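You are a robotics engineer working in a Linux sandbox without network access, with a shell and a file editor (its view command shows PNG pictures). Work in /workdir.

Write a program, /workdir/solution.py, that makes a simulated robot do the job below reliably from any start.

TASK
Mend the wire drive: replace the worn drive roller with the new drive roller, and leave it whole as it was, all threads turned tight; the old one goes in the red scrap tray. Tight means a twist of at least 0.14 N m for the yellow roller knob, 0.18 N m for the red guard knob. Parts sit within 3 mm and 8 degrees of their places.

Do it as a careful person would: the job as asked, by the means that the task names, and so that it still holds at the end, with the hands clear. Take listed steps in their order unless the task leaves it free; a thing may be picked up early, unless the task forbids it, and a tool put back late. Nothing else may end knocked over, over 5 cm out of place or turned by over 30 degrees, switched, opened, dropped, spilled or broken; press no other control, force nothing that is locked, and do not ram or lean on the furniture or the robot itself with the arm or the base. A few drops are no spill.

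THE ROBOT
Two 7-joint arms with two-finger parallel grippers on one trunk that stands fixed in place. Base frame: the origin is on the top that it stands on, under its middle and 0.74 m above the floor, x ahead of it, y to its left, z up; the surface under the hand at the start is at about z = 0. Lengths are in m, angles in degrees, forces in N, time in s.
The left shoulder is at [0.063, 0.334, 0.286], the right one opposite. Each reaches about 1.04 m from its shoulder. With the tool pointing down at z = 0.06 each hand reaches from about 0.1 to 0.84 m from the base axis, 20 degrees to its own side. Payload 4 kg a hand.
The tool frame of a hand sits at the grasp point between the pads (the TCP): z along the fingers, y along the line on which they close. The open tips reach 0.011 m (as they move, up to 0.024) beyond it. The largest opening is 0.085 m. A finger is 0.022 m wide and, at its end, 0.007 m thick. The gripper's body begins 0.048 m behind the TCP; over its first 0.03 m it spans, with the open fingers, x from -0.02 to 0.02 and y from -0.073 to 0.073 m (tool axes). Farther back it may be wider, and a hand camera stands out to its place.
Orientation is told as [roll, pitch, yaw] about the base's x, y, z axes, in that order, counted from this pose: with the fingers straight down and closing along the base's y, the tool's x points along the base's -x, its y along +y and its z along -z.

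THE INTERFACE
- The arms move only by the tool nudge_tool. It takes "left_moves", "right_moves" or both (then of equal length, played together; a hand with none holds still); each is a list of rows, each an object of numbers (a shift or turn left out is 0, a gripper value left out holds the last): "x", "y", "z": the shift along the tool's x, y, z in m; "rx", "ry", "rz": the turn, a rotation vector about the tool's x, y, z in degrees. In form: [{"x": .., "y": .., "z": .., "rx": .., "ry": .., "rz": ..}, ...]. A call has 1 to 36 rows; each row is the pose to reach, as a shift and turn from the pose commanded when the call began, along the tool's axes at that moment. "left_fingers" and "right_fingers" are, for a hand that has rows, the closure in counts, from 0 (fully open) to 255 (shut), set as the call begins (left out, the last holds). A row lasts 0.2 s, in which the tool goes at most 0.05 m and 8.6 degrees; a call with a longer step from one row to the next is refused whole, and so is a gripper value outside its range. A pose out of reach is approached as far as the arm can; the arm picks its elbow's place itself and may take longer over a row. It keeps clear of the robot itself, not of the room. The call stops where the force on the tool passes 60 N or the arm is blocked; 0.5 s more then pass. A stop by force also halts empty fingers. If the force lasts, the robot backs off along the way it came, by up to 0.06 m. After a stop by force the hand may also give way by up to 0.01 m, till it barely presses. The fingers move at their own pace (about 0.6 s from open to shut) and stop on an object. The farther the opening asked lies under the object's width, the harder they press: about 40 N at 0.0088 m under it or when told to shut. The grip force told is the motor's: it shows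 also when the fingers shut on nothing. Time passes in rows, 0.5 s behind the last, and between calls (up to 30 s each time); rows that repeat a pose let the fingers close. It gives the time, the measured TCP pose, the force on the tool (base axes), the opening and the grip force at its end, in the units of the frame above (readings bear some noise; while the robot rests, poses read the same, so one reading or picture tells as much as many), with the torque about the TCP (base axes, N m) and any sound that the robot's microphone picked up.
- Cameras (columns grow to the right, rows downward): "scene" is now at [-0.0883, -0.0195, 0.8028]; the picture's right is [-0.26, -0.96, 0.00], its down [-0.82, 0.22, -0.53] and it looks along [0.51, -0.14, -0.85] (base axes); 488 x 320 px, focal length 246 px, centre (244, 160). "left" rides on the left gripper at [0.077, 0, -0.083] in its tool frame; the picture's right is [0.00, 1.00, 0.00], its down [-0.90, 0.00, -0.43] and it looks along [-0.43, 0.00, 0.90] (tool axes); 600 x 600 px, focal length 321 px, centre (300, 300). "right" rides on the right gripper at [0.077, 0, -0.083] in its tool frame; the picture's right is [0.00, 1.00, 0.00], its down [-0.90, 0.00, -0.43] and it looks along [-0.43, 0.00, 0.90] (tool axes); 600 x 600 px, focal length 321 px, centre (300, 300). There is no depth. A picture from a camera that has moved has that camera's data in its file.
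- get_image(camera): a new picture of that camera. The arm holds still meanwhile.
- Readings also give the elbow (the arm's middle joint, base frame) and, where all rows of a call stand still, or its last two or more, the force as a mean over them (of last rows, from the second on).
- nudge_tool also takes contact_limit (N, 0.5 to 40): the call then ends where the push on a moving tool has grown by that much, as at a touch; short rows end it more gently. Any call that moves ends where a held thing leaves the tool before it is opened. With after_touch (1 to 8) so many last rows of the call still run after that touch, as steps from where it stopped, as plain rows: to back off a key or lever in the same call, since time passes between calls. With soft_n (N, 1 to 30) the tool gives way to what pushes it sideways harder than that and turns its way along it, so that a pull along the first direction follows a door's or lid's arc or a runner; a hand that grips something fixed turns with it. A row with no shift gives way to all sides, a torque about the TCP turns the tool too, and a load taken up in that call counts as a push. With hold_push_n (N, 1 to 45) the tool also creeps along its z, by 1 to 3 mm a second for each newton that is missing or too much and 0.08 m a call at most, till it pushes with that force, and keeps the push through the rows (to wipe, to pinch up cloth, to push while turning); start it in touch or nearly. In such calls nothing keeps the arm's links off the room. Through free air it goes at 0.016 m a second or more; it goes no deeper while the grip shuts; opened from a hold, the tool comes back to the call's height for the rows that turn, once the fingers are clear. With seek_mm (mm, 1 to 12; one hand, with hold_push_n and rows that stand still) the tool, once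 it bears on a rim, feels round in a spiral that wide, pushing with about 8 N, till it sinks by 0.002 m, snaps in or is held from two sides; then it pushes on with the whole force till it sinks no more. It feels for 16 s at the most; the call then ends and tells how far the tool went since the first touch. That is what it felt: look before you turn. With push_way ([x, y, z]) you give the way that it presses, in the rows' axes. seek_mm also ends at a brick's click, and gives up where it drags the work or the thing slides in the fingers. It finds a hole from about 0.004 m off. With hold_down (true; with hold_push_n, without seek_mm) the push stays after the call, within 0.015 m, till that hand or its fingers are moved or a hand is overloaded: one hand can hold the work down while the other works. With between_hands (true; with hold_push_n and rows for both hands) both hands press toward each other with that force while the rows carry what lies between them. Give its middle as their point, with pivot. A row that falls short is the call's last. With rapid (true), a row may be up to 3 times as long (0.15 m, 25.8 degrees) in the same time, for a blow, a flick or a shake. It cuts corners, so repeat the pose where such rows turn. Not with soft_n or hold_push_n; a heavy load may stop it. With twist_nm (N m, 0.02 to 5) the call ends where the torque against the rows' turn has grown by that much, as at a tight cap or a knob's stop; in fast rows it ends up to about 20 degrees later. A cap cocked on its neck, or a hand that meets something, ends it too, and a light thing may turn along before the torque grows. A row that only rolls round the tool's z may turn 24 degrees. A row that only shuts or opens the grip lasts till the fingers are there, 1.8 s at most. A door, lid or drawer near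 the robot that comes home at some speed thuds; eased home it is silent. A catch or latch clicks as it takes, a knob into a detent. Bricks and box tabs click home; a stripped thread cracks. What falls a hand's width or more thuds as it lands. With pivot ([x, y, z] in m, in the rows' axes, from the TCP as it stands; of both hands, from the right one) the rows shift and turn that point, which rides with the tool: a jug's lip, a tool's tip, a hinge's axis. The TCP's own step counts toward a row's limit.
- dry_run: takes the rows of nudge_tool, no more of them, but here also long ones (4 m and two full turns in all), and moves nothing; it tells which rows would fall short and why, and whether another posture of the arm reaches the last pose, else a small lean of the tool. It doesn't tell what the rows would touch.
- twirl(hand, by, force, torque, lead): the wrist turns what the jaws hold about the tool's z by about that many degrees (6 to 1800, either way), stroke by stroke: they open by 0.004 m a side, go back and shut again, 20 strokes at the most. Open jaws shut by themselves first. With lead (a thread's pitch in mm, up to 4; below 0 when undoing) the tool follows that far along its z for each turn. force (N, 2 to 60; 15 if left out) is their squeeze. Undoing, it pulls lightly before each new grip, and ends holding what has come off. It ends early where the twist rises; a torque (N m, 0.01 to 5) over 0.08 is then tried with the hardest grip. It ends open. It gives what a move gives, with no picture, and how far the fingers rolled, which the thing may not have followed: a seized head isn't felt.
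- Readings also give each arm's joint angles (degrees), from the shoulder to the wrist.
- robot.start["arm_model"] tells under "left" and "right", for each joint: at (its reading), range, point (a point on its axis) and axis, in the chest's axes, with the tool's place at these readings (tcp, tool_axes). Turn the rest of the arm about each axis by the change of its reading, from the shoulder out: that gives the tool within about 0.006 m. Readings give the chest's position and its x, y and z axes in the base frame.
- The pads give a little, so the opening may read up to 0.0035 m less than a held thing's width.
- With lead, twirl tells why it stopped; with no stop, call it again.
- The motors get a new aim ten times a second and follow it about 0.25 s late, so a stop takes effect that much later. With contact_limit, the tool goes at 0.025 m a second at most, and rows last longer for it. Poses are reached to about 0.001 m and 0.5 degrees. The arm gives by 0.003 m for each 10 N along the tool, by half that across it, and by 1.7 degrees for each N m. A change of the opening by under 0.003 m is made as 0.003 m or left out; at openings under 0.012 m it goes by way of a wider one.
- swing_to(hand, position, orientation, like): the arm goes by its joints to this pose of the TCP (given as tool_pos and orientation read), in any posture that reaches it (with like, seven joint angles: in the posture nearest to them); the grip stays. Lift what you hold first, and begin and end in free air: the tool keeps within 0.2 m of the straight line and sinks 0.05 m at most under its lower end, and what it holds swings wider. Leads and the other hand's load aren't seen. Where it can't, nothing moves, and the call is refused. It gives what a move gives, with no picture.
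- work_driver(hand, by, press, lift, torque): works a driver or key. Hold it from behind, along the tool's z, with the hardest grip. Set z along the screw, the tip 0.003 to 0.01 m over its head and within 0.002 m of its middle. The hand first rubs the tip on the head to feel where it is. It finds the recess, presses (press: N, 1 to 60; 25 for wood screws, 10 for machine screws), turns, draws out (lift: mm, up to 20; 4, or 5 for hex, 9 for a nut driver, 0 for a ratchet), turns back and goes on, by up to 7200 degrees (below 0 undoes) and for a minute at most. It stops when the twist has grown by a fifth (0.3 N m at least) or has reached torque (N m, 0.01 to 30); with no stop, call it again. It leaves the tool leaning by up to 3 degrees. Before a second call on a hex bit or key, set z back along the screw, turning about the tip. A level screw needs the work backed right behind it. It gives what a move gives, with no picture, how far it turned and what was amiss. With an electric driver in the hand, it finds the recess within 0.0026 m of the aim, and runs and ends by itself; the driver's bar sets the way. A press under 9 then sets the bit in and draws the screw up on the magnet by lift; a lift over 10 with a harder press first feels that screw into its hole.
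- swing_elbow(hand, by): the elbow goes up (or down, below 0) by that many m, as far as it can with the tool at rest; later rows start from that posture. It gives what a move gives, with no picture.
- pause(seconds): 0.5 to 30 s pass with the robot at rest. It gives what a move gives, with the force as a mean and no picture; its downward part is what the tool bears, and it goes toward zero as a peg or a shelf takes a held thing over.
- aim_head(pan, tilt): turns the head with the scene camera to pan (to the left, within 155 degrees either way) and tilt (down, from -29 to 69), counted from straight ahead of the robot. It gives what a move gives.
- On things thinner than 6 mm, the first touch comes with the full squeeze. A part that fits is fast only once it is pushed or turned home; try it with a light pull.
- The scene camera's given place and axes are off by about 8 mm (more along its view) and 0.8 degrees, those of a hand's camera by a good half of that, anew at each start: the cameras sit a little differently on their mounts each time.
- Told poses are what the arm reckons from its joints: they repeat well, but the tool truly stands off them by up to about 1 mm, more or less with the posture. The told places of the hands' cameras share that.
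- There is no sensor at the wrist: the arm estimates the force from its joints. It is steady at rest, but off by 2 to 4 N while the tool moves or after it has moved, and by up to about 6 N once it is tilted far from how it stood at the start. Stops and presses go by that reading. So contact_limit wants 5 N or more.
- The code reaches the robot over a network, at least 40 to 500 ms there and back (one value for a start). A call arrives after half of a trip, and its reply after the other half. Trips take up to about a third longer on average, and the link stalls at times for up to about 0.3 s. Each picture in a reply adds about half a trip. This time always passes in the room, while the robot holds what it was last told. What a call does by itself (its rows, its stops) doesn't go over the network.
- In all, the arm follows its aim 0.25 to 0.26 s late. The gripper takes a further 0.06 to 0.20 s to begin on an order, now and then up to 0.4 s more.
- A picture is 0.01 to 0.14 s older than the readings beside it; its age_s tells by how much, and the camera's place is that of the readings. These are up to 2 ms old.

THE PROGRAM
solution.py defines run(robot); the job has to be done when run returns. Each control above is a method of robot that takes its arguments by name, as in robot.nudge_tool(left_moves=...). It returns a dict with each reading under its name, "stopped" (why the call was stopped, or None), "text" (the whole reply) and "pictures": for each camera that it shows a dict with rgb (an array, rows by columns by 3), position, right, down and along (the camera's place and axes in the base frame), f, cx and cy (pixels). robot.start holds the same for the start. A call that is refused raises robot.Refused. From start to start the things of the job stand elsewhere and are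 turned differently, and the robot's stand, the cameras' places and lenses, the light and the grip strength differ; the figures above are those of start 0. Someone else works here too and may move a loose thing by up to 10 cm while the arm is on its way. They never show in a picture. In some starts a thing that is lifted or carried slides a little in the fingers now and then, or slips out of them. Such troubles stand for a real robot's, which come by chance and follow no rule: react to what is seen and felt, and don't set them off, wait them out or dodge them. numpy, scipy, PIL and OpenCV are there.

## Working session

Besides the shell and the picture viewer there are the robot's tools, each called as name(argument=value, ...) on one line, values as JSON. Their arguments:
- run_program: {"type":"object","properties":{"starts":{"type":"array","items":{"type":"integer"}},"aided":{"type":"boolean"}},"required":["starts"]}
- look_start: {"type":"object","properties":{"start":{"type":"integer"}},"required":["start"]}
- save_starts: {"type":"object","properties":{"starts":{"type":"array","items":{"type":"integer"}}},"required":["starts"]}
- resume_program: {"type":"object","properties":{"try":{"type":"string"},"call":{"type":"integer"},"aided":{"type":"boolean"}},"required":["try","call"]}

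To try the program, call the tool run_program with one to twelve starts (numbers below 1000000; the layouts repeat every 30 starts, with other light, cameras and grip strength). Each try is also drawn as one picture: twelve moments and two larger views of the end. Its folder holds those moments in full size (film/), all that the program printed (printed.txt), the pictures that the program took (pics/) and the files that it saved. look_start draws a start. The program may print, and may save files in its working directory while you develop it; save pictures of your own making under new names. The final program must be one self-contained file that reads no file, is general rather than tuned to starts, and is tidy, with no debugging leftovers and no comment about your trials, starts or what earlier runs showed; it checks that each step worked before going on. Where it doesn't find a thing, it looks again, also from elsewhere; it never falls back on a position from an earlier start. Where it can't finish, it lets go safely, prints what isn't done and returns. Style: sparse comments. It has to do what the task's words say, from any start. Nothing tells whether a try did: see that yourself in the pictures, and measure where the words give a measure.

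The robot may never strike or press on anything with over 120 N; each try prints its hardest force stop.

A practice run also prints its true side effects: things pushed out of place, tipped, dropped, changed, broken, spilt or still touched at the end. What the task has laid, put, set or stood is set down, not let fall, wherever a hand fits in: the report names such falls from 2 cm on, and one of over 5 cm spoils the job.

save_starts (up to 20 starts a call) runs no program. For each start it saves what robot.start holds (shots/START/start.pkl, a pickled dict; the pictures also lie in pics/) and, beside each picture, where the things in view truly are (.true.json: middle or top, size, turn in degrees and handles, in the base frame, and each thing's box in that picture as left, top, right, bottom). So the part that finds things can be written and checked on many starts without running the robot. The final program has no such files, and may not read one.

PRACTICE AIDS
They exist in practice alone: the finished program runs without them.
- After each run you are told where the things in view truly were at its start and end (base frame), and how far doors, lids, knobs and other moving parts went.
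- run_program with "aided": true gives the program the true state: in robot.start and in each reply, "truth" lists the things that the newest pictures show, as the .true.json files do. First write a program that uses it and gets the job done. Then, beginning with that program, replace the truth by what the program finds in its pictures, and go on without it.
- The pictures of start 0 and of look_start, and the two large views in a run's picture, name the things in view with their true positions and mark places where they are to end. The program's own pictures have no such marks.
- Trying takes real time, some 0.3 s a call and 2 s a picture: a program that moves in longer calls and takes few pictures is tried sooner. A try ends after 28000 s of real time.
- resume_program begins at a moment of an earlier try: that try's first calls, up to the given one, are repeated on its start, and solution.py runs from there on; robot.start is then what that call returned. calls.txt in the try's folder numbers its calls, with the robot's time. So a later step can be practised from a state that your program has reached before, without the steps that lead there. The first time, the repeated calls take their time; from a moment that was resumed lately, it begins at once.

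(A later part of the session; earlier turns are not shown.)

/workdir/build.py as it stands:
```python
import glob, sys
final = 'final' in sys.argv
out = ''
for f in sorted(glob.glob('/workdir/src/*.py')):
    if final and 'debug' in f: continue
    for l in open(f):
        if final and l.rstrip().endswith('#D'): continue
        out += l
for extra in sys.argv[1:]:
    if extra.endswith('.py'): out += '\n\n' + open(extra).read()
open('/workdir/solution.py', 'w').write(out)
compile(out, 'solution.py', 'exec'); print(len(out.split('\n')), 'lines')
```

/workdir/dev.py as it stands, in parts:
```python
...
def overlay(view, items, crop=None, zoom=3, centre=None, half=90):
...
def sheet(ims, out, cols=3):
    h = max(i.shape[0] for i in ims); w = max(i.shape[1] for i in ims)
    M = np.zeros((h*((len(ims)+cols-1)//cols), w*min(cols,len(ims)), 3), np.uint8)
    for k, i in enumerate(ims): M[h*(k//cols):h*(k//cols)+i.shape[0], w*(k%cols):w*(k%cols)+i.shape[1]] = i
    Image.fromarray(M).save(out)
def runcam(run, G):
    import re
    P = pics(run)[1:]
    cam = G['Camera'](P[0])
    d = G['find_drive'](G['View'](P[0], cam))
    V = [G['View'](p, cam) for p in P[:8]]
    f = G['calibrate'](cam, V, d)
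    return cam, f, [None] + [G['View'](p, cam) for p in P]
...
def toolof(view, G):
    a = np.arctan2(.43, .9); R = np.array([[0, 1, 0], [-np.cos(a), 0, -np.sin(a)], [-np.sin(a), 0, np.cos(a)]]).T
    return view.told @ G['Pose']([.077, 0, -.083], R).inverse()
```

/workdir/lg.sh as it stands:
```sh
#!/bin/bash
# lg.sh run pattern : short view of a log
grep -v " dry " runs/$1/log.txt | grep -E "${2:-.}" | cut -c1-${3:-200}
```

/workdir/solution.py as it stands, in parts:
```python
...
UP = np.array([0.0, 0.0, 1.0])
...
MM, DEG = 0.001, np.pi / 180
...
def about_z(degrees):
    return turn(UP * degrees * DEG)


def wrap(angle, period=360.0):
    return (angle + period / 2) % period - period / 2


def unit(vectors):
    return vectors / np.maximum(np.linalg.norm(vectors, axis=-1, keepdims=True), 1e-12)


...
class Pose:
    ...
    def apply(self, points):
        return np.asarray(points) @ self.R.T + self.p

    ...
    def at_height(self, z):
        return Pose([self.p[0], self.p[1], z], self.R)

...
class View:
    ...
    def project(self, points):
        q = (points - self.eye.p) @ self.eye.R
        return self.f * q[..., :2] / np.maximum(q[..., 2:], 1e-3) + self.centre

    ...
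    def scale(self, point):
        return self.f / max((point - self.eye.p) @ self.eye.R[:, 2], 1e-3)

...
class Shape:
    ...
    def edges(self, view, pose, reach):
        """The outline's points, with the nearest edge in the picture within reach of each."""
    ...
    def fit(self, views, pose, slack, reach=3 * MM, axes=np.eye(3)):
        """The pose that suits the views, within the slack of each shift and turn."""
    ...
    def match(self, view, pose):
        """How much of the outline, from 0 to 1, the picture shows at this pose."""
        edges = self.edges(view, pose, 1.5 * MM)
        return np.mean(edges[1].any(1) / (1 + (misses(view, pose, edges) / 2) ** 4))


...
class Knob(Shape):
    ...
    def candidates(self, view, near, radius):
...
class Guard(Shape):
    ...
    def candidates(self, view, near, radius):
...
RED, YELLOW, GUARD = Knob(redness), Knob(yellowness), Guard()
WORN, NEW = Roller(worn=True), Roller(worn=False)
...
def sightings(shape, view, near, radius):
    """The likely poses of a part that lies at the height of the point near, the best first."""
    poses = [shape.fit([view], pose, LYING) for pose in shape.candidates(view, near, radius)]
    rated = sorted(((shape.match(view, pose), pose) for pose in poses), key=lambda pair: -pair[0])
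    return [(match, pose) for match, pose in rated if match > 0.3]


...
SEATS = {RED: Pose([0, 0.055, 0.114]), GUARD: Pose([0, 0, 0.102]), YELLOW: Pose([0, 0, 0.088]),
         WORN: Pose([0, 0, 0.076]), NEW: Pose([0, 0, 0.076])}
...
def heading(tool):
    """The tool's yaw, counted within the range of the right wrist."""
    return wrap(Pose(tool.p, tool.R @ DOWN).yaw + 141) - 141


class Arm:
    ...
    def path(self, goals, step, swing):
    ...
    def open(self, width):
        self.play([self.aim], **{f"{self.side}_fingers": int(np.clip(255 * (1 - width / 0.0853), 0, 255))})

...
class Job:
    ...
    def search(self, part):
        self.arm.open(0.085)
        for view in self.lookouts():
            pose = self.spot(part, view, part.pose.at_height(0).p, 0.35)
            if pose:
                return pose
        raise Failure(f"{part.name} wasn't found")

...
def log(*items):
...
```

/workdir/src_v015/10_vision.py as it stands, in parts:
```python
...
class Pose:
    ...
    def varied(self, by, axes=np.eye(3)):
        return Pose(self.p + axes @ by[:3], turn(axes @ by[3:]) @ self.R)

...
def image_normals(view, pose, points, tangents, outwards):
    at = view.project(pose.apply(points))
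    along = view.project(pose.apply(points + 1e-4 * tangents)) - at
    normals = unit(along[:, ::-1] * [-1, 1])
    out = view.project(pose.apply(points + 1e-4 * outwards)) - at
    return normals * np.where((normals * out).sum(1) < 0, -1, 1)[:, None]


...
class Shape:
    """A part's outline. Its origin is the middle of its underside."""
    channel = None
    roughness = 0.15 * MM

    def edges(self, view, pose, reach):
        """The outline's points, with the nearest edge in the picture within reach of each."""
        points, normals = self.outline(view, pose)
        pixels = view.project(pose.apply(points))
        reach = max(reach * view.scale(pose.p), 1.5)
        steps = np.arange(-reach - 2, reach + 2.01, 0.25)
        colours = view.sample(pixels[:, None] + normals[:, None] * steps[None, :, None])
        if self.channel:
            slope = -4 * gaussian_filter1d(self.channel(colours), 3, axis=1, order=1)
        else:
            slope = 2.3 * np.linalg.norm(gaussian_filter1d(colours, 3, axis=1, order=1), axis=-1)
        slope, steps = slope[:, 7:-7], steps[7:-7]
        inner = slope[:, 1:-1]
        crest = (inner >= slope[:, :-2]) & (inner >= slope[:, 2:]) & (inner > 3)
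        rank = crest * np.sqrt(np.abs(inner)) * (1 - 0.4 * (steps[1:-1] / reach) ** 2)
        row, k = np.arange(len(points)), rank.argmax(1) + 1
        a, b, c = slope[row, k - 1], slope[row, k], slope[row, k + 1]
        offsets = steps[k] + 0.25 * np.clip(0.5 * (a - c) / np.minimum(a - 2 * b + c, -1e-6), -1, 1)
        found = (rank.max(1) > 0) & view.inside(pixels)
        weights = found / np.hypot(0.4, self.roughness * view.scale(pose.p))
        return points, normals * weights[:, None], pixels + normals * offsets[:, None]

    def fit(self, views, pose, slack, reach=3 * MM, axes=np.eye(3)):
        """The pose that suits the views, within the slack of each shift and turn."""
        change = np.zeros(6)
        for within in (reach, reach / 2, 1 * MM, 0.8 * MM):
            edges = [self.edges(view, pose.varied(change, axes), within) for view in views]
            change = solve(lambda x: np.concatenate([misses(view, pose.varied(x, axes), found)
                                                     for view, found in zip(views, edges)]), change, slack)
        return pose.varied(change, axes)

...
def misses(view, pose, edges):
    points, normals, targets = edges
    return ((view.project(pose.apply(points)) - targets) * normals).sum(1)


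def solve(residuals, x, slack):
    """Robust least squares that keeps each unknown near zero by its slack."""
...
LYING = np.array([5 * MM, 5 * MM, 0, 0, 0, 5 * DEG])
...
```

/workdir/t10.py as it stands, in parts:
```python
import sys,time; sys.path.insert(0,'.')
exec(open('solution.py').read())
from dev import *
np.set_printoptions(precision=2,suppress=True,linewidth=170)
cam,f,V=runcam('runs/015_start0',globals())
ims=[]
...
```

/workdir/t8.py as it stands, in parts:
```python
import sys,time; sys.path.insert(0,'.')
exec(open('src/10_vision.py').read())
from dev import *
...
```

View /workdir/view/a.png

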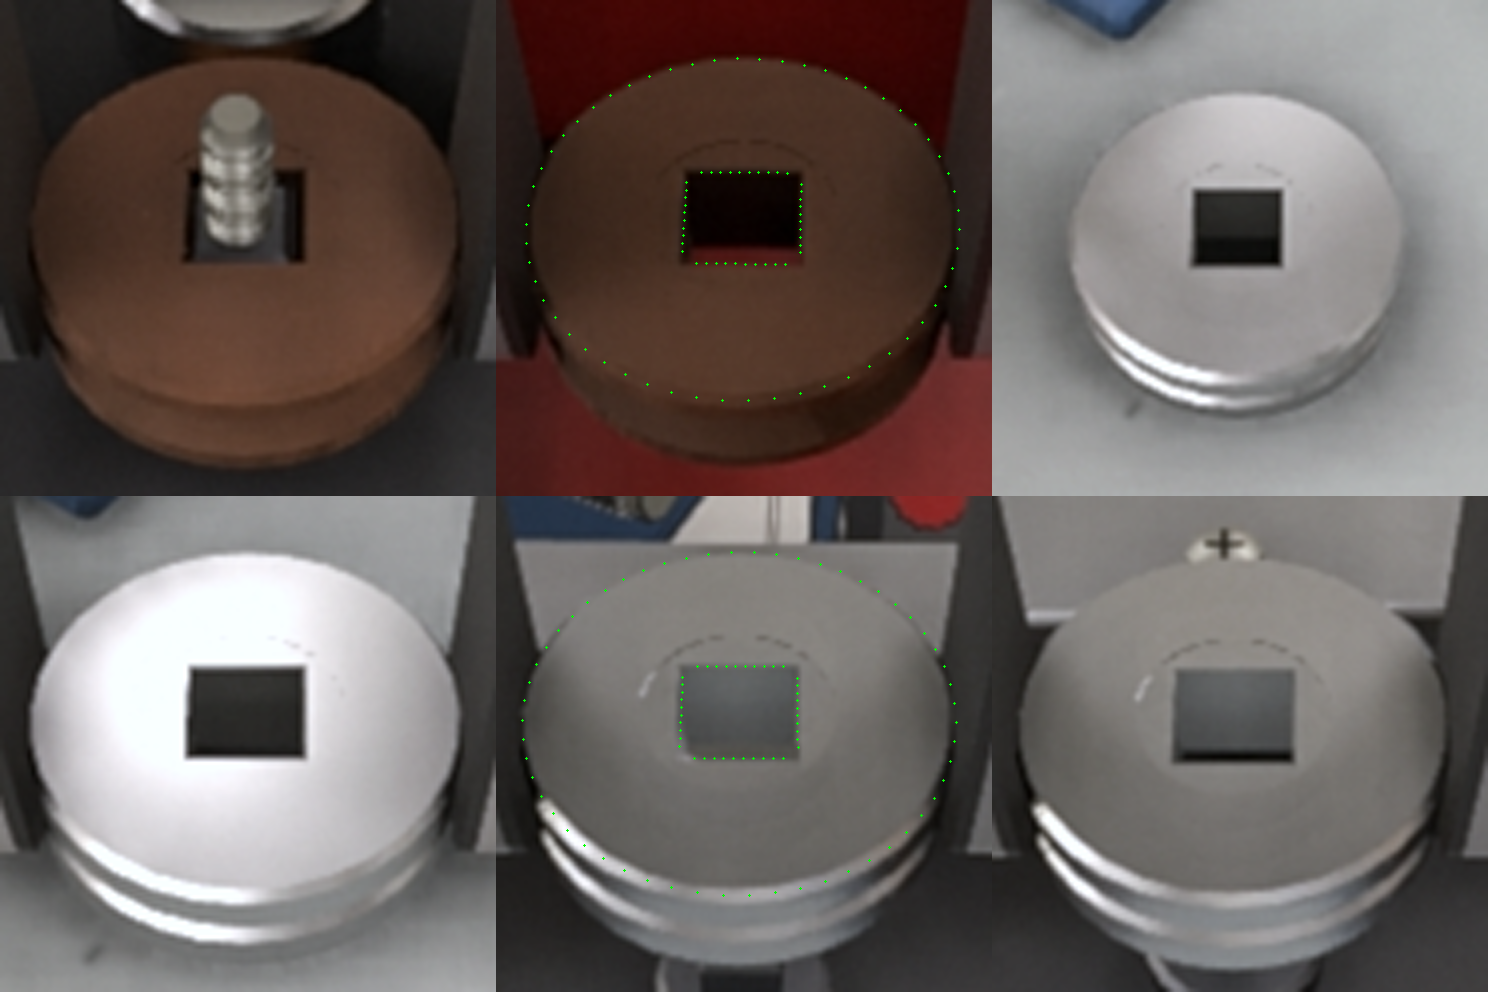

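```bash
cd /workdir && grep -h -E "pic |hold|spot|rise|slid|=====|scrapped" runs/015_start5/log.txt | sed 's/(.*//' | awk '/pic/{n=$3;next}{printf "%s:%s %s %s | ", n,$2,$4,$5}' | fold -w 220; echo; cat > t11.py <<'E'
import sys,time; sys.path.insert(0,'.')
exec(open('solution.py').read())
from dev import *
import re
np.set_printoptions(precision=2,suppress=True,linewidth=200)
def events(run):
    n=0
    for l in open(run+'/log.txt'):
        w=l.split()
        if len(w)>2 and w[1]=='pic': n=int(w[2])
        elif len(w)>4 and w[1] in('hold','spot','rise'): yield n,w[1],w[3],l
for run in ('runs/015_start0','runs/015_start5'):
    cam,f,V=runcam(run,globals())
    for n,kind,name,l in events(run):
        if name not in('new','worn') or kind=='rise' or n<11: continue
        v=V[n]; tool=toolof(v,globals()); sh=NEW
        if kind=='hold':
            p=Pose(tool.apply([0,-.001,.0252]),about_z(heading(tool)))
        else:
            s=sightings(sh,v,tool.at_height(0).p,.05)
            if not s: continue
            p=s[0][1]; p=Pose(p.p,about_z(heading(tool)+wrap(p.yaw-heading(tool),90)))
        p=sh.fit([v],p,np.array([2*MM,2*MM,0,0,0,4*DEG]),2*MM)
        pts,nrm,tg=sh.edges(v,p,1.2*MM)
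        m=-((v.project(p.apply(pts))-tg)*unit(nrm)).sum(1)/v.scale(p.p+UP*.012)*1e3
        m[~nrm.any(1)]=np.nan
        print(n,kind,name,np.nanmedian(m[:56].reshape(14,4),1),np.nanmedian(m[56:].reshape(4,10),1))
E
python t11.py 2>/dev/null
```

```text
9:spot new roller | 10:===== off the | 11:rise red knob | 12:rise red knob | 13:rise red knob | 14:rise red knob | 15:hold red knob | 16:hold red knob | 16:slid red knob | 17:spot red knob | 17:===== off the | 18:rise gu
ard [0.1115 | 19:hold guard [ | 20:hold guard [-0.31 | 20:slid guard [ | 21:spot guard  | 21:===== off the | 22:rise yellow knob | 23:rise yellow knob | 24:rise yellow knob | 25:rise yellow knob | 26:hold yellow knob | 2
7:hold yellow knob | 28:spot yellow knob | 28:===== the worn | 29:rise worn roller | 30:hold worn roller | 32:hold worn roller | 33:scrapped 0.2622 -0.3418 | 33:===== the new | 34:spot new roller | 35:spot new roller | 3
6:spot new roller | 37:hold new roller | 38:hold new roller | 39:hold new roller | 40:rise new roller | 40:===== on the | 41:spot yellow knob | 42:spot yellow knob | 43:spot yellow knob | 44:hold yellow knob | 45:hold ye
llow knob | 46:hold yellow knob | 47:rise yellow knob | 48:rise yellow knob | 49:rise yellow knob | 50:rise yellow knob | 50:===== the guard | 51:spot guard  | 52:spot guard  | 53:spot guard  | 54:hold guard [ | 55:hold 
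guard [ | 56:hold guard [ | 57:rise guard [0.1931 | 57:===== on the | 58:spot red knob | 59:spot red knob | 60:spot red knob | 61:spot red knob | 62:spot red knob | 63:spot red knob | 64:hold red knob | 65:hold red knob 
| 66:hold red knob | 67:rise red knob | 68:rise red knob | 69:rise red knob | 70:rise red knob | 
30 hold worn [ 0.11  0.13  0.06 -0.35 -0.42  0.01  0.51  0.44  0.39 -0.09 -0.61 -0.1   0.15  0.1 ] [-0.15  0.19 -0.06  0.05]
33 hold worn [ 0.16  0.23  0.1  -0.48 -0.59  0.36  0.27  0.25  0.2  -0.25 -0.76 -0.08  0.03  0.11] [-0.35  0.15 -0.31  0.04]
35 hold worn [ 0.11  0.13  0.05 -0.52 -0.57  0.7   0.55  0.53 -0.04 -0.56  0.02 -0.06 -0.04  0.04] [0.13 0.07 0.06 0.04]
37 spot new [-0.42 -0.64 -0.51 -0.11  0.39 -0.19  0.23 -0.43 -0.29 -0.2  -0.16 -0.08 -0.17 -0.26] [ 0.07 -0.24 -0.22  0.04]
38 spot new [-0.03 -0.31 -0.29 -0.03  0.23  0.16  0.25  0.16 -0.78  0.1  -0.36 -0.27 -0.05  0.03] [ 0.38  0.03 -0.48  0.09]
39 spot new [-0.02 -0.23 -0.31 -0.16  0.24  0.18  0.28  0.19 -0.32  0.14 -0.29 -0.33 -0.03  0.04] [ 0.38 -0.05 -0.49 -0.  ]
40 hold new [-0.02 -0.07 -0.08 -0.23 -0.35  0.56  0.6   0.49  0.5  -0.41 -0.37 -0.29 -0.1   0.02] [ 0.12  0.06 -0.2   0.08]
41 hold new [ 0.38 -0.11 -0.17 -0.2  -0.19 -0.59 -0.59 -0.71  0.58 -0.6  -0.66 -0.26 -0.42 -0.1 ] [0.19 0.37 0.09 0.02]
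42 hold new [-0.21 -0.22 -0.05 -0.23 -0.19 -0.58 -0.52 -0.62  0.67 -0.54 -0.65 -0.05 -0.28 -0.25] [0.07 0.31 0.04 0.06]
30 hold worn [ 0.16  0.27  0.2  -0.19 -0.3  -0.33  0.44  0.34  0.35  0.34 -0.35  0.19  0.14  0.11] [ 0.2   0.3   0.04 -0.04]
32 hold worn [  nan -1.06 -0.38 -0.27  0.09  0.28  0.11 -0.5  -0.18 -0.17 -0.57 -0.53 -0.85   nan] [-0.15  0.25 -0.14  0.14]
34 spot new [-0.07 -0.19 -0.2   0.45  0.43 -0.28 -0.76  0.04  0.02  0.34 -0.34 -0.39 -0.32 -0.17] [ 0.2  -0.07 -0.06  0.27]
35 spot new [-0.05 -0.11 -0.09  0.14  0.41  0.05 -0.89  0.3   0.37  0.02 -0.35 -0.13 -0.04  0.04] [ 0.3   0.02 -0.1   0.2 ]
36 spot new [-0.06 -0.06 -0.13  0.18  0.3   0.08 -0.8   0.45  0.4   0.03 -0.32 -0.2  -0.12 -0.01] [ 0.3   0.03 -0.08  0.26]
37 hold new [ 0.08  0.03 -0.17 -0.48  0.48  0.45 -0.79  0.48  0.51 -0.25 -0.43 -0.15 -0.07 -0.03] [ 0.24  0.12 -0.05  0.19]
38 hold new [ 0.01  0.2  -0.05 -0.54  0.38  0.33  0.19  0.32  0.44 -0.56 -0.4  -0.21 -0.06  0.04] [ 0.41  0.11 -0.13  0.3 ]
39 hold new [ 0.13 -0.12 -0.11 -0.51  0.45  0.41  0.32  0.41  0.48 -0.49 -0.38 -0.05 -0.04 -0.01] [ 0.32  0.12 -0.18  0.22]
```

```bash
cd /workdir && cat > t10.py <<'E'
import sys,time; sys.path.insert(0,'.')
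exec(open('solution.py').read())
from dev import *
np.set_printoptions(precision=2,suppress=True,linewidth=170)
cam,f,V=runcam('runs/015_start0',globals())
ims=[]
for i in (46,47,49):
    v=V[i]; p=sightings(YELLOW,v,np.array([.3629,.1098,0]),.05)[0][1]
    ims.append(overlay(v,[(YELLOW,p)],zoom=7,half=30))
cam,f,V=runcam('runs/015_start5',globals())
for i,sh in ((15,RED),(16,RED),(20,GUARD)):
    v=V[i]; tool=toolof(v,globals())
    ims.append(overlay(v,[],zoom=5 if i<20 else 1,half=42 if i<20 else 210,centre=v.project(tool.apply([0,0,.018]))))
sheet(ims,'view/a.png')
E
python t10.py; ./lg.sh 015_start5 "hold|slid|slip_on|sought|tight|rise|spot|FAIL" 150 | awk '$1>260' | tail -52; ./lg.sh 015_start0 "slip_on|sought|tight|FAIL" 150
```

```text
  406.5 rise the yellow knob [-0.05 -0.4   2.16] 0.000 0.931
  472.6 rise the yellow knob [-0.03 -0.29  4.13] 0.000 0.930
  539.5 rise the yellow knob [-0.05 -0.29  6.06] 0.000 0.937
  558.2 hold the yellow knob [-0.26 -0.51 27.5 ] 249.898 0.810
  568.8 hold the yellow knob [-2.23  0.7  27.5 ] 249.898 0.827
  575.4 spot the yellow knob ((0.970 [ 0.2257  0.0331 -0.    ] -0.012))
  587.6 rise the worn roller [-0.2177 -0.0675  0.3583] -0.141 0.818
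  592.5 hold the worn roller [ 0.19 -1.22 25.  ] 0.683 0.741
  603.0 hold the worn roller [-0.42 -0.86 25.  ] -0.010 0.706
  619.4 spot the new roller ((0.930 [ 0.1984 -0.0264 -0.    ] -6.572))
  621.0 spot the new roller ((0.860 [ 0.1983 -0.0267  0.    ] -3.826))
  622.1 spot the new roller ((0.720 [ 0.1981 -0.0268  0.    ] -16.112))
  627.4 hold the new roller [-0.47 -0.67 25.1 ] 7.221 0.756
  631.9 hold the new roller [-0.23 -0.97 25.1 ] 8.921 0.702
  633.1 hold the new roller [-0.58 -0.65 25.1 ] 9.588 0.740
  637.3 slip_on the new roller 0.006 [0.18 0.31 4.01]
  640.2 rise the new roller [-0.1808  0.4329  0.4937] 0.195 0.920
  644.7 spot the yellow knob ((0.880 [ 0.2261  0.0336 -0.    ] -4.953))
  646.4 spot the yellow knob ((0.940 [ 0.2259  0.0331 -0.    ] -0.802))
  647.4 spot the yellow knob ((0.960 [ 0.2258  0.0331 -0.    ] -0.186))
  652.7 hold the yellow knob [-0.49 -0.38 26.7 ] 29.514 0.840
  657.5 hold the yellow knob [-0.12 -1.03 26.7 ] 29.515 0.819
  659.0 hold the yellow knob [ 0.13 -1.04 26.7 ] 29.514 0.821
  661.8 slip_on the yellow knob 0.101 [-0.02 -0.16  4.1 ]
  662.8 rise the yellow knob [ 0.1  -0.17  6.27] -0.000 0.918
  714.0 rise the yellow knob [-0.08  0.07  3.82] -0.000 0.903
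  770.6 rise the yellow knob [-0.08 -0.08  1.71] -0.000 0.888
  833.3 rise the yellow knob [-0.1315 -0.0425 -0.0523] -0.000 0.930
  856.6 tight the yellow knob 0.110 0.530
  865.1 spot the guard ((0.960 [ 0.1976  0.1206 -0.    ] -89.857) (0.490 [ 0.1978  0.0694 -0.    ] -89.837))
  867.0 spot the guard ((0.860 [ 0.198   0.1204 -0.    ] -89.855) (0.460 [ 0.1978  0.1715 -0.    ] -89.797))
  868.3 spot the guard ((0.840 [ 0.1979  0.1203 -0.    ] -89.902) (0.430 [ 0.1979  0.1714 -0.    ] -89.844))
  873.7 hold the guard [ 0.17 -0.95 22.7 ] 90.022 0.900
  879.7 hold the guard [ 0.92  0.78 22.7 ] 89.915 0.861
  881.2 hold the guard [ 0.89  1.07 22.7 ] 90.008 0.945
  884.9 slip_on the guard -0.303 [ 0.19 -0.06  3.7 ]
  887.4 rise the guard [0.1931 0.1954 0.0675] -0.124 0.843
  892.0 spot the red knob ((0.970 [ 0.2853  0.0353 -0.    ] -0.148))
  893.7 spot the red knob ()
  900.7 spot the red knob ((0.770 [ 0.351   0.0331 -0.    ] -7.547) (0.690 [ 0.5176 -0.0876  0.    ] -0.052) (0.570 [ 0.4433 -0.0532 -0.    ] 0.017))
  905.4 spot the red knob ((0.980 [ 0.3512  0.0327 -0.    ] -1.969))
  907.0 spot the red knob ((0.960 [ 0.3511  0.0323 -0.    ] 0.007))
  908.1 spot the red knob ((0.960 [ 0.3512  0.0323 -0.    ] 0.023))
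  912.9 hold the red knob [ 0.08  0.64 27.2 ] 89.923 0.879
  918.7 hold the red knob [ 0.46 -0.87 27.2 ] 89.923 0.874
  920.0 hold the red knob [ 0.33 -1.22 27.2 ] 89.923 0.858
  923.0 slip_on the red knob -0.300 [ 0.12 -0.54  3.7 ]
  924.0 rise the red knob [ 0.07 -0.09  5.53] -0.000 0.937
  975.4 rise the red knob [-0.08 -0.05  3.72] -0.000 0.926
 1031.3 rise the red knob [-0.1  -0.08  1.68] -0.000 0.935
 1094.4 rise the red knob [-0.0502  0.1336 -0.0913] -0.000 0.955
 1131.6 tight the red knob 0.050 0.440
  571.1 FAILURE the worn roller slipped out of the fingers
  623.1 slip_on the new roller 8.576 [ 0.06  0.07 12.58]
  629.4 sought the new roller -2.624
  683.0 slip_on the yellow knob -0.000 [-0.17  0.15  4.  ]
  881.5 tight the yellow knob 0.010 0.330
  924.8 slip_on the guard -0.301 [0.41 0.41 3.7 ]
  950.5 slip_on the red knob -0.403 [0.24 0.16 3.6 ]
 1149.0 tight the red knob 0.000 0.370
```

View /workdir/view/a.png

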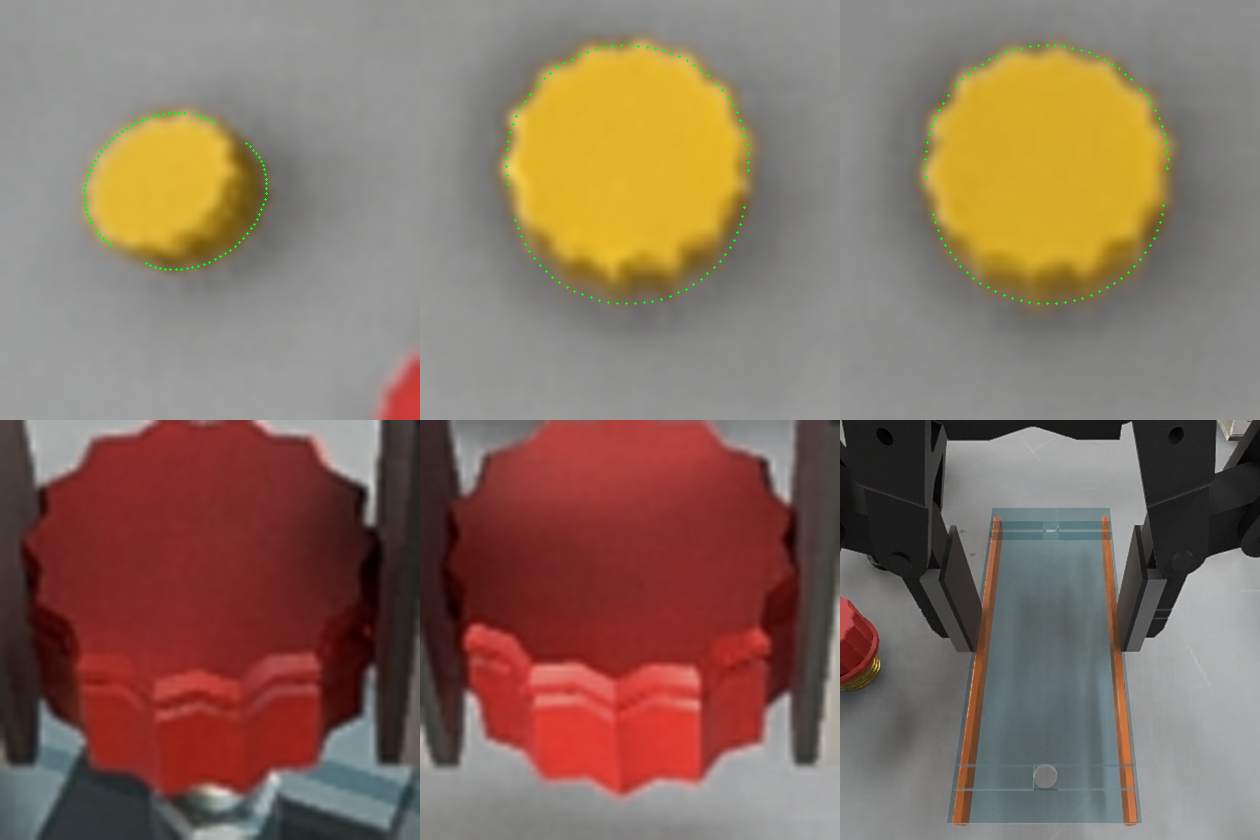

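```bash
cd /workdir && cat > t10.py <<'E'
import sys,time; sys.path.insert(0,'.')
exec(open('solution.py').read())
from dev import *
np.set_printoptions(precision=2,suppress=True,linewidth=170)
cam,f,V=runcam('runs/015_start5',globals())
ims=[]
for i in (34,35,36):
    v=V[i]; p=sightings(NEW,v,np.array([.198,-.0267,0]),.02)[0][1]; print(p.yaw,[c.yaw for c in NEW.candidates(v,np.array([.198,-.0267,0]),.02)])
    ims.append(overlay(v,[(NEW,p)],zoom=5,half=48,centre=v.project(p.p+UP*.008)))
for i in (37,38,39):
    v=V[i]; tool=toolof(v,globals())
    ims.append(overlay(v,[],zoom=4,half=60,centre=v.project(tool.apply([0,0,.018]))))
sheet(ims,'view/a.png')
E
python t10.py; ./lg.sh 015_start5 "pic 3[4-9]" 150
```

```text
-6.567591217344896 [np.float64(-6.000000000000001)]
-6.226651665726515 [np.float64(-6.000000000000001)]
-6.550412761200281 [np.float64(-6.000000000000001), np.float64(21.0)]
  619.4   pic 34 (new:[198,-27,6],173,0 cle:[197,120,6],0,0 yel:[225,33,9],-2,0 red:[284,35,9],-14,0 wor:[261,-341,10],-90,0)
  621.0   pic 35 (new:[198,-27,6],173,0 cle:[197,120,6],0,0 yel:[225,33,9],-2,0 red:[284,35,9],-14,0 wor:[261,-341,10],-90,0)
  622.1   pic 36 (new:[198,-27,6],173,0 cle:[197,120,6],0,0 yel:[225,33,9],-2,0 red:[284,35,9],-14,0 wor:[261,-341,10],-90,0)
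  627.4   pic 37 (new:[197,-28,6],174,0 cle:[197,120,6],0,0 yel:[225,33,9],-2,0 red:[284,35,9],-14,0 wor:[261,-341,10],-90,0)
  631.9   pic 38 (new:[275,-116,121],-177,0 cle:[197,120,6],0,0 yel:[225,33,9],-2,0 red:[284,35,9],-14,0 wor:[261,-341,10],-90,0)
  633.1   pic 39 (new:[275,-115,109],-179,0 cle:[197,120,6],0,0 yel:[225,33,9],-2,0 red:[284,35,9],-14,0 wor:[261,-341,10],-90,0)
```

View /workdir/view/a.png

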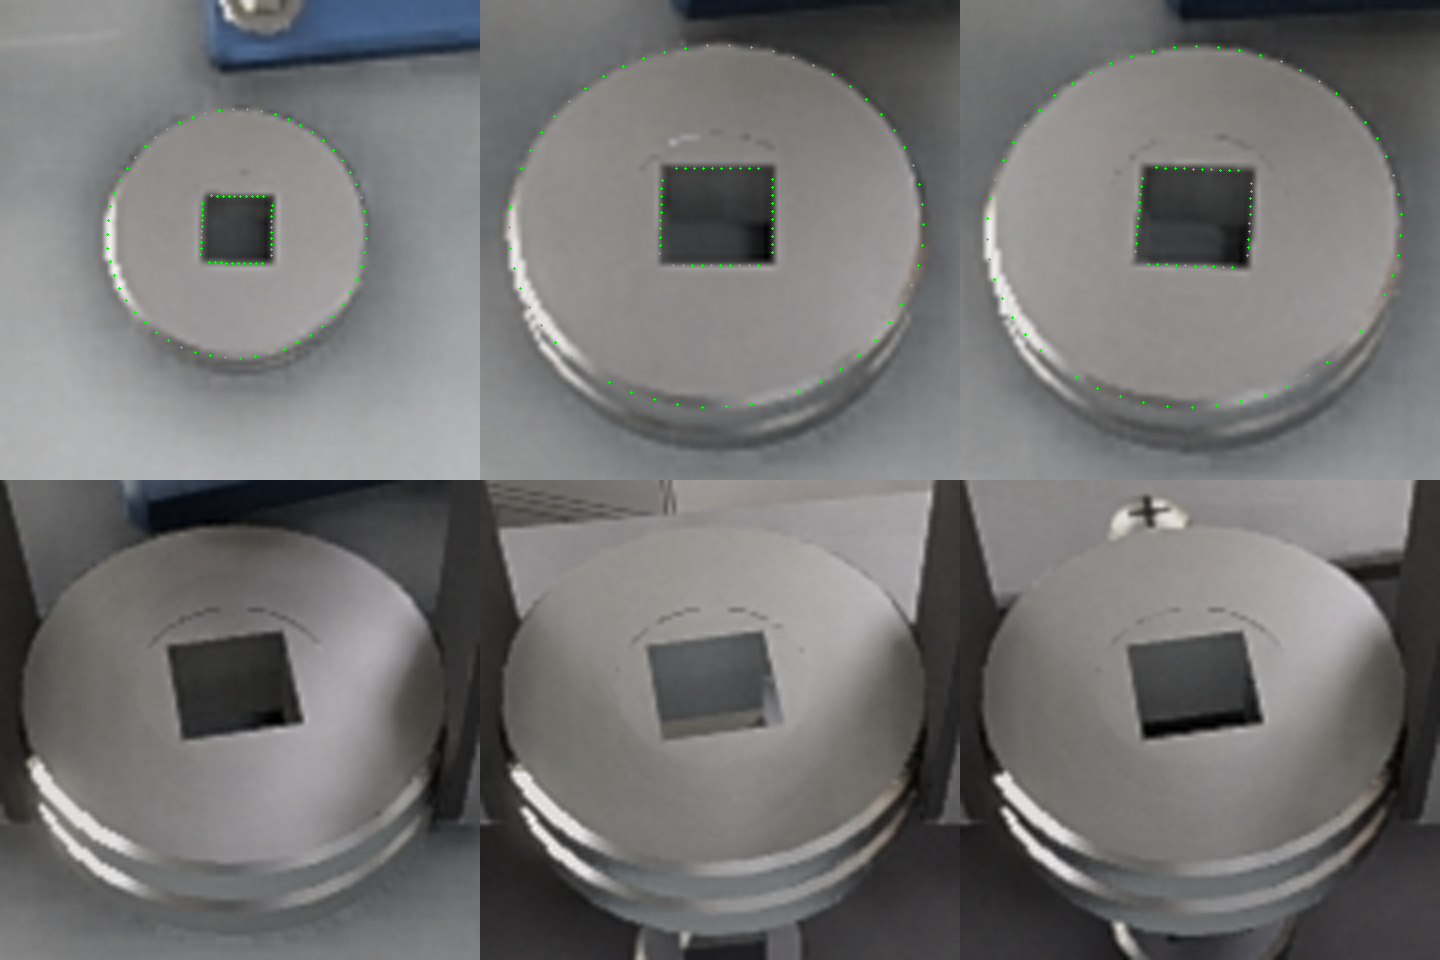

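```bash
cd /workdir && cat > t12.py <<'E'
import sys,time; sys.path.insert(0,'.')
exec(open('solution.py').read())
from dev import *
np.set_printoptions(precision=2,suppress=True,linewidth=200)
def events(run):
    n=0
    for l in open(run+'/log.txt'):
        w=l.split()
        if len(w)>2 and w[1]=='pic': n=int(w[2])
        elif len(w)>4 and w[1] in('hold','spot','rise'): yield n,w[1],w[3],l
cases=[]
for run in ('runs/015_start0','runs/015_start5'):
    cam,f,V=runcam(run,globals())
    for n,kind,name,l in events(run):
        if name not in('red','yellow'): continue
        v=V[n]; tool=toolof(v,globals()); sh={'red':RED,'yellow':YELLOW}[name]
        nums=[float(x) for x in __import__('re').findall(r'-?\d+\.\d*',l)]
        if kind=='hold' and nums[0]>600: p=Pose(tool.apply(np.array(nums[1:4])*MM))
        elif kind=='spot' and len(nums)>3: p=Pose(nums[2:5])
        elif kind=='rise' and abs(nums[3])<.4: p=f@SEATS[sh]
        else: continue
        cases.append((kind+('far' if kind=='spot' and tool.p[2]>.1 else ''),name,v,p))
for off in (None,150,70,30):
    res={}
    for kind,name,v,p in cases:
        base={'red':redness,'yellow':yellowness}[name]
        sh=Knob(base if off is None else (lambda c: base(c)*(off+150)/(c.max(-1)+off)))
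        a=sh.fit([v],p,np.array([2*MM,2*MM,0,0,0,0])); b=sh.fit([v],a,np.array([5*MM,5*MM,6*MM,0,0,0]))
        res.setdefault(kind+' '+name,[]).append([sh.match(v,a),(b.p-a.p)[2]*1e3])
    print(off)
    for k,r in sorted(res.items()):
        r=np.array(r); print('  %-15s n=%d match min %.2f mean %.2f  dz %.2f +- %.2f'%(k,len(r),r[:,0].min(),r[:,0].mean(),r[:,1].mean(),r[:,1].std()))
E
python t12.py
```

```text
None
  hold red        n=6 match min 0.86 mean 0.88  dz -0.50 +- 0.24
  hold yellow     n=6 match min 0.80 mean 0.82  dz -1.29 +- 0.30
  rise red        n=4 match min 0.95 mean 0.95  dz 0.31 +- 0.62
  rise yellow     n=4 match min 0.93 mean 0.94  dz -0.52 +- 0.53
  spot red        n=6 match min 0.95 mean 0.96  dz -0.61 +- 0.24
  spot yellow     n=6 match min 0.93 mean 0.95  dz -1.30 +- 0.33
  spotfar red     n=4 match min 0.77 mean 0.92  dz -4.79 +- 3.56
  spotfar yellow  n=6 match min 0.60 mean 0.77  dz -8.92 +- 3.18
150
  hold red        n=6 match min 0.87 mean 0.89  dz -0.23 +- 0.44
  hold yellow     n=6 match min 0.85 mean 0.87  dz -0.76 +- 0.35
  rise red        n=4 match min 0.91 mean 0.93  dz 1.04 +- 1.03
  rise yellow     n=4 match min 0.91 mean 0.92  dz 0.11 +- 0.82
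  spot red        n=6 match min 0.95 mean 0.96  dz 0.03 +- 0.28
  spot yellow     n=6 match min 0.96 mean 0.97  dz -0.07 +- 0.50
  spotfar red     n=4 match min 0.93 mean 0.97  dz -2.13 +- 3.45
  spotfar yellow  n=6 match min 0.87 mean 0.93  dz -4.90 +- 3.20
70
  hold red        n=6 match min 0.86 mean 0.90  dz -0.01 +- 0.48
  hold yellow     n=6 match min 0.86 mean 0.89  dz -0.45 +- 0.40
  rise red        n=4 match min 0.88 mean 0.91  dz 1.30 +- 1.21
  rise yellow     n=4 match min 0.89 mean 0.91  dz 0.44 +- 0.97
  spot red        n=6 match min 0.95 mean 0.96  dz 0.27 +- 0.31
  spot yellow     n=6 match min 0.95 mean 0.96  dz 0.48 +- 0.58
  spotfar red     n=4 match min 0.95 mean 0.98  dz -1.30 +- 3.37
  spotfar yellow  n=6 match min 0.90 mean 0.95  dz -3.39 +- 3.27
30
  hold red        n=6 match min 0.84 mean 0.90  dz 0.22 +- 0.53
  hold yellow     n=6 match min 0.87 mean 0.89  dz -0.20 +- 0.47
  rise red        n=4 match min 0.85 mean 0.89  dz 1.55 +- 1.35
  rise yellow     n=4 match min 0.86 mean 0.88  dz 0.59 +- 1.19
  spot red        n=6 match min 0.94 mean 0.96  dz 0.46 +- 0.33
  spot yellow     n=6 match min 0.94 mean 0.96  dz 0.95 +- 0.63
  spotfar red     n=4 match min 0.96 mean 0.98  dz -0.67 +- 3.36
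  spotfar yellow  n=6 match min 0.92 mean 0.96  dz -2.17 +- 3.30
```

```bash
cd /workdir && python - <<'E'
p='src/10_vision.py'; s=open(p).read()
s=s.replace('''            slope = -4 * gaussian_filter1d(self.channel(colours), 3, axis=1, order=1)
''','''            strength = self.channel(colours) * 250 / (colours.max(-1) + 100)
            slope = -4 * gaussian_filter1d(strength, 3, axis=1, order=1)
''')
s=s.replace('''    roughness = 0.15 * MM

''','''    roughness = 0.15 * MM
    trust = 1.0

''',1)
s=s.replace('''            change = solve(lambda x: np.concatenate([misses(view, pose.varied(x, axes), found)
''','''            change = solve(lambda x: np.concatenate([self.trust * misses(view, pose.varied(x, axes), found)
''')
open(p,'w').write(s)
E
python build.py; cat > t13.py <<'E'
import sys,time,re; sys.path.insert(0,'.')
exec(open('solution.py').read())
from dev import *
np.set_printoptions(precision=2,suppress=True,linewidth=200)
def events(run):
    n=0
    for l in open(run+'/log.txt'):
        w=l.split()
        if len(w)>2 and w[1]=='pic': n=int(w[2]); tr=l
        elif len(w)>4 and w[1] in('hold','spot','rise'): yield n,w[1],w[3],l,tr
cases=[]
for run in ('runs/015_start0','runs/015_start5'):
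    cam,f,V=runcam(run,globals())
    for n,kind,name,l,tr in events(run):
        if name not in('new','worn'): continue
        m=re.search(name[:3]+r':\[(-?\d+),(-?\d+),(-?\d+)\],(-?\d+)',tr); x,y,z,yaw=map(float,m.groups())
        v=V[n]; tool=toolof(v,globals())
        p=Pose([x*MM,(y-.5)*MM,tool.p[2]-.0252 if kind=='hold' else (z-6)*MM],about_z(yaw))
        cases.append((kind+('far' if kind=='spot' and tool.p[2]>.1 else ''),name,v,p,tool))
class R2(Roller):
    def outline(self, view, pose):
        rings = np.array([self.SPOKES * radius + UP * z for radius, z in self.RINGS])
        normals = image_normals(view, pose, rings[0], np.cross(UP, self.SPOKES), self.SPOKES)
        outermost = (view.project(pose.apply(rings)) * normals).sum(-1).argmax(0)
        sq=self.SQUARE*self.HOLE+UP*self.TOP
        return np.vstack([rings[outermost, np.arange(len(normals))],sq]), np.vstack([normals,image_normals(view,pose,sq,np.cross(UP,self.SIDES),self.SIDES)])
for rings,hole,tr in (([(.0197,.012)],.0053,(1,1)),([(.0195,.012)],.0053,(.6,2)),([(.0197,.012),(.0197,0)],.0053,(.7,2)),([(.0196,.012),(.0196,0.0005)],.00535,(1,2)),([(.02,.0112),(.02,0.0008)],.00535,(1,2)),([(.0195,.012),(.0198,0.0008)],.00535,(1,2))):
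    res={}
    sh=R2(False); sh.RINGS=rings; sh.HOLE=hole; sh.trust=np.r_[[tr[0]]*56,[tr[1]]*40]
    for kind,name,v,p,tool in cases:
        a=sh.fit([v],p.varied(np.r_[0,0,0,0,0,3*DEG]),LYING); b=sh.fit([v],a,np.array([5*MM,5*MM,6*MM,0,0,5*DEG])); c=sh.fit([v],a,np.array([4*MM,.7*MM,4*MM,1*DEG,6*DEG,5*DEG]),axes=tool.R)
        res.setdefault(kind+' '+name,[]).append([sh.match(v,a),(b.p-a.p)[2]*1e3,wrap(a.yaw-p.yaw),(c.p-a.p)[2]*1e3,c.tilt])
    print(rings,hole,tr)
    for k,r in sorted(res.items()):
        r=np.array(r); print('  %-13s n=%d match min %.2f mean %.2f  dz %.2f +- %.2f  yaw %.1f +- %.1f | dz %.2f +- %.2f tilt %.1f'%(k,len(r),r[:,0].min(),r[:,0].mean(),r[:,1].mean(),r[:,1].std(),r[:,2].mean(),r[:,2].std(),r[:,3].mean(),r[:,3].std(),r[:,4].max()))
E
python t13.py
```

```text
1021 lines
[(0.0197, 0.012)] 0.0053 (1, 1)
  hold new      n=6 match min 0.61 mean 0.72  dz -0.98 +- 1.38  yaw 0.5 +- 0.5 | dz -1.16 +- 0.97 tilt 1.6
  hold worn     n=5 match min 0.44 mean 0.68  dz 0.05 +- 1.28  yaw 0.5 +- 0.7 | dz -0.39 +- 1.14 tilt 6.5
  rise new      n=2 match min 0.91 mean 0.92  dz 0.83 +- 0.19  yaw 0.6 +- 0.6 | dz 0.72 +- 0.23 tilt 0.2
  rise worn     n=4 match min 0.82 mean 0.87  dz 0.98 +- 0.14  yaw 0.7 +- 0.4 | dz 1.19 +- 0.21 tilt 0.6
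  spot new      n=4 match min 0.82 mean 0.85  dz -0.36 +- 0.30  yaw 1.0 +- 0.2 | dz -0.31 +- 0.49 tilt 0.8
  spotfar new   n=4 match min 0.88 mean 0.90  dz -3.88 +- 2.82  yaw 2.7 +- 1.7 | dz -1.15 +- 1.57 tilt 4.5
[(0.0195, 0.012)] 0.0053 (0.6, 2)
  hold new      n=6 match min 0.69 mean 0.74  dz 1.03 +- 1.24  yaw 0.1 +- 0.4 | dz 1.36 +- 0.96 tilt 1.0
  hold worn     n=5 match min 0.53 mean 0.65  dz 0.54 +- 1.12  yaw 0.8 +- 1.7 | dz 1.24 +- 0.81 tilt 5.9
  rise new      n=2 match min 0.77 mean 0.80  dz 1.90 +- 0.17  yaw 0.2 +- 0.6 | dz 1.98 +- 0.17 tilt 0.3
  rise worn     n=4 match min 0.78 mean 0.79  dz 2.34 +- 0.29  yaw 0.3 +- 0.3 | dz 2.58 +- 0.25 tilt 0.7
  spot new      n=4 match min 0.77 mean 0.80  dz -0.07 +- 1.71  yaw 0.7 +- 0.1 | dz 0.61 +- 1.41 tilt 2.1
  spotfar new   n=4 match min 0.89 mean 0.91  dz -1.39 +- 2.51  yaw 1.1 +- 0.5 | dz -0.20 +- 1.58 tilt 1.5
[(0.0197, 0.012), (0.0197, 0)] 0.0053 (0.7, 2)
  hold new      n=6 match min 0.68 mean 0.74  dz -0.51 +- 0.25  yaw 0.4 +- 0.5 | dz -0.57 +- 0.16 tilt 1.9
  hold worn     n=5 match min 0.62 mean 0.75  dz -0.44 +- 0.37  yaw 0.2 +- 0.9 | dz -0.49 +- 0.47 tilt 5.9
  rise new      n=2 match min 0.79 mean 0.80  dz -0.11 +- 0.05  yaw 0.2 +- 0.6 | dz -0.57 +- 0.26 tilt 1.1
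  rise worn     n=4 match min 0.79 mean 0.85  dz 0.46 +- 0.10  yaw 0.3 +- 0.3 | dz 0.04 +- 0.18 tilt 1.3
  spot new      n=4 match min 0.75 mean 0.82  dz -1.00 +- 0.75  yaw 0.7 +- 0.1 | dz -0.70 +- 0.39 tilt 1.6
  spotfar new   n=4 match min 0.86 mean 0.88  dz -1.54 +- 2.60  yaw 1.1 +- 0.5 | dz -0.86 +- 1.38 tilt 1.9
[(0.0196, 0.012), (0.0196, 0.0005)] 0.00535 (1, 2)
  hold new      n=6 match min 0.72 mean 0.79  dz -0.14 +- 0.41  yaw 0.0 +- 0.3 | dz 0.15 +- 0.34 tilt 1.1
  hold worn     n=5 match min 0.60 mean 0.79  dz 0.07 +- 0.39  yaw -0.1 +- 0.8 | dz 0.15 +- 0.44 tilt 6.1
  rise new      n=2 match min 0.76 mean 0.77  dz 0.13 +- 0.03  yaw 0.2 +- 0.8 | dz -0.35 +- 0.39 tilt 1.0
  rise worn     n=4 match min 0.85 mean 0.89  dz 0.73 +- 0.14  yaw 0.2 +- 0.4 | dz 0.58 +- 0.19 tilt 0.6
  spot new      n=4 match min 0.81 mean 0.86  dz -1.27 +- 1.27  yaw 0.6 +- 0.2 | dz -0.58 +- 1.11 tilt 2.2
  spotfar new   n=4 match min 0.84 mean 0.89  dz -2.03 +- 2.55  yaw 1.1 +- 0.4 | dz -0.70 +- 1.16 tilt 3.8
[(0.02, 0.0112), (0.02, 0.0008)] 0.00535 (1, 2)
  hold new      n=6 match min 0.73 mean 0.77  dz -0.03 +- 0.27  yaw -0.1 +- 0.3 | dz -0.38 +- 0.32 tilt 1.3
  hold worn     n=5 match min 0.67 mean 0.76  dz -0.18 +- 0.43  yaw -0.1 +- 0.7 | dz -0.39 +- 0.44 tilt 4.6
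  rise new      n=2 match min 0.78 mean 0.79  dz -0.09 +- 0.02  yaw 0.2 +- 0.8 | dz -0.96 +- 0.26 tilt 1.7
  rise worn     n=4 match min 0.81 mean 0.87  dz -0.06 +- 0.11  yaw 0.1 +- 0.4 | dz -0.57 +- 0.17 tilt 2.0
  spot new      n=4 match min 0.78 mean 0.84  dz -1.49 +- 0.81  yaw 0.7 +- 0.2 | dz -1.38 +- 0.57 tilt 1.1
  spotfar new   n=4 match min 0.85 mean 0.86  dz -3.31 +- 2.63  yaw 1.1 +- 0.4 | dz -2.01 +- 1.42 tilt 1.7
[(0.0195, 0.012), (0.0198, 0.0008)] 0.00535 (1, 2)
  hold new      n=6 match min 0.75 mean 0.82  dz -0.01 +- 0.25  yaw 0.0 +- 0.2 | dz 0.14 +- 0.25 tilt 0.9
  hold worn     n=5 match min 0.66 mean 0.81  dz 0.04 +- 0.34  yaw -0.1 +- 0.8 | dz 0.02 +- 0.46 tilt 5.6
  rise new      n=2 match min 0.76 mean 0.76  dz 0.39 +- 0.04  yaw 0.2 +- 0.9 | dz -0.23 +- 0.23 tilt 1.2
  rise worn     n=4 match min 0.85 mean 0.88  dz 0.83 +- 0.13  yaw 0.2 +- 0.4 | dz 0.48 +- 0.17 tilt 1.2
  spot new      n=4 match min 0.83 mean 0.88  dz -1.00 +- 1.03  yaw 0.7 +- 0.2 | dz -0.43 +- 0.56 tilt 1.8
  spotfar new   n=4 match min 0.85 mean 0.90  dz -1.61 +- 1.87  yaw 1.1 +- 0.4 | dz -0.76 +- 1.13 tilt 2.3
```

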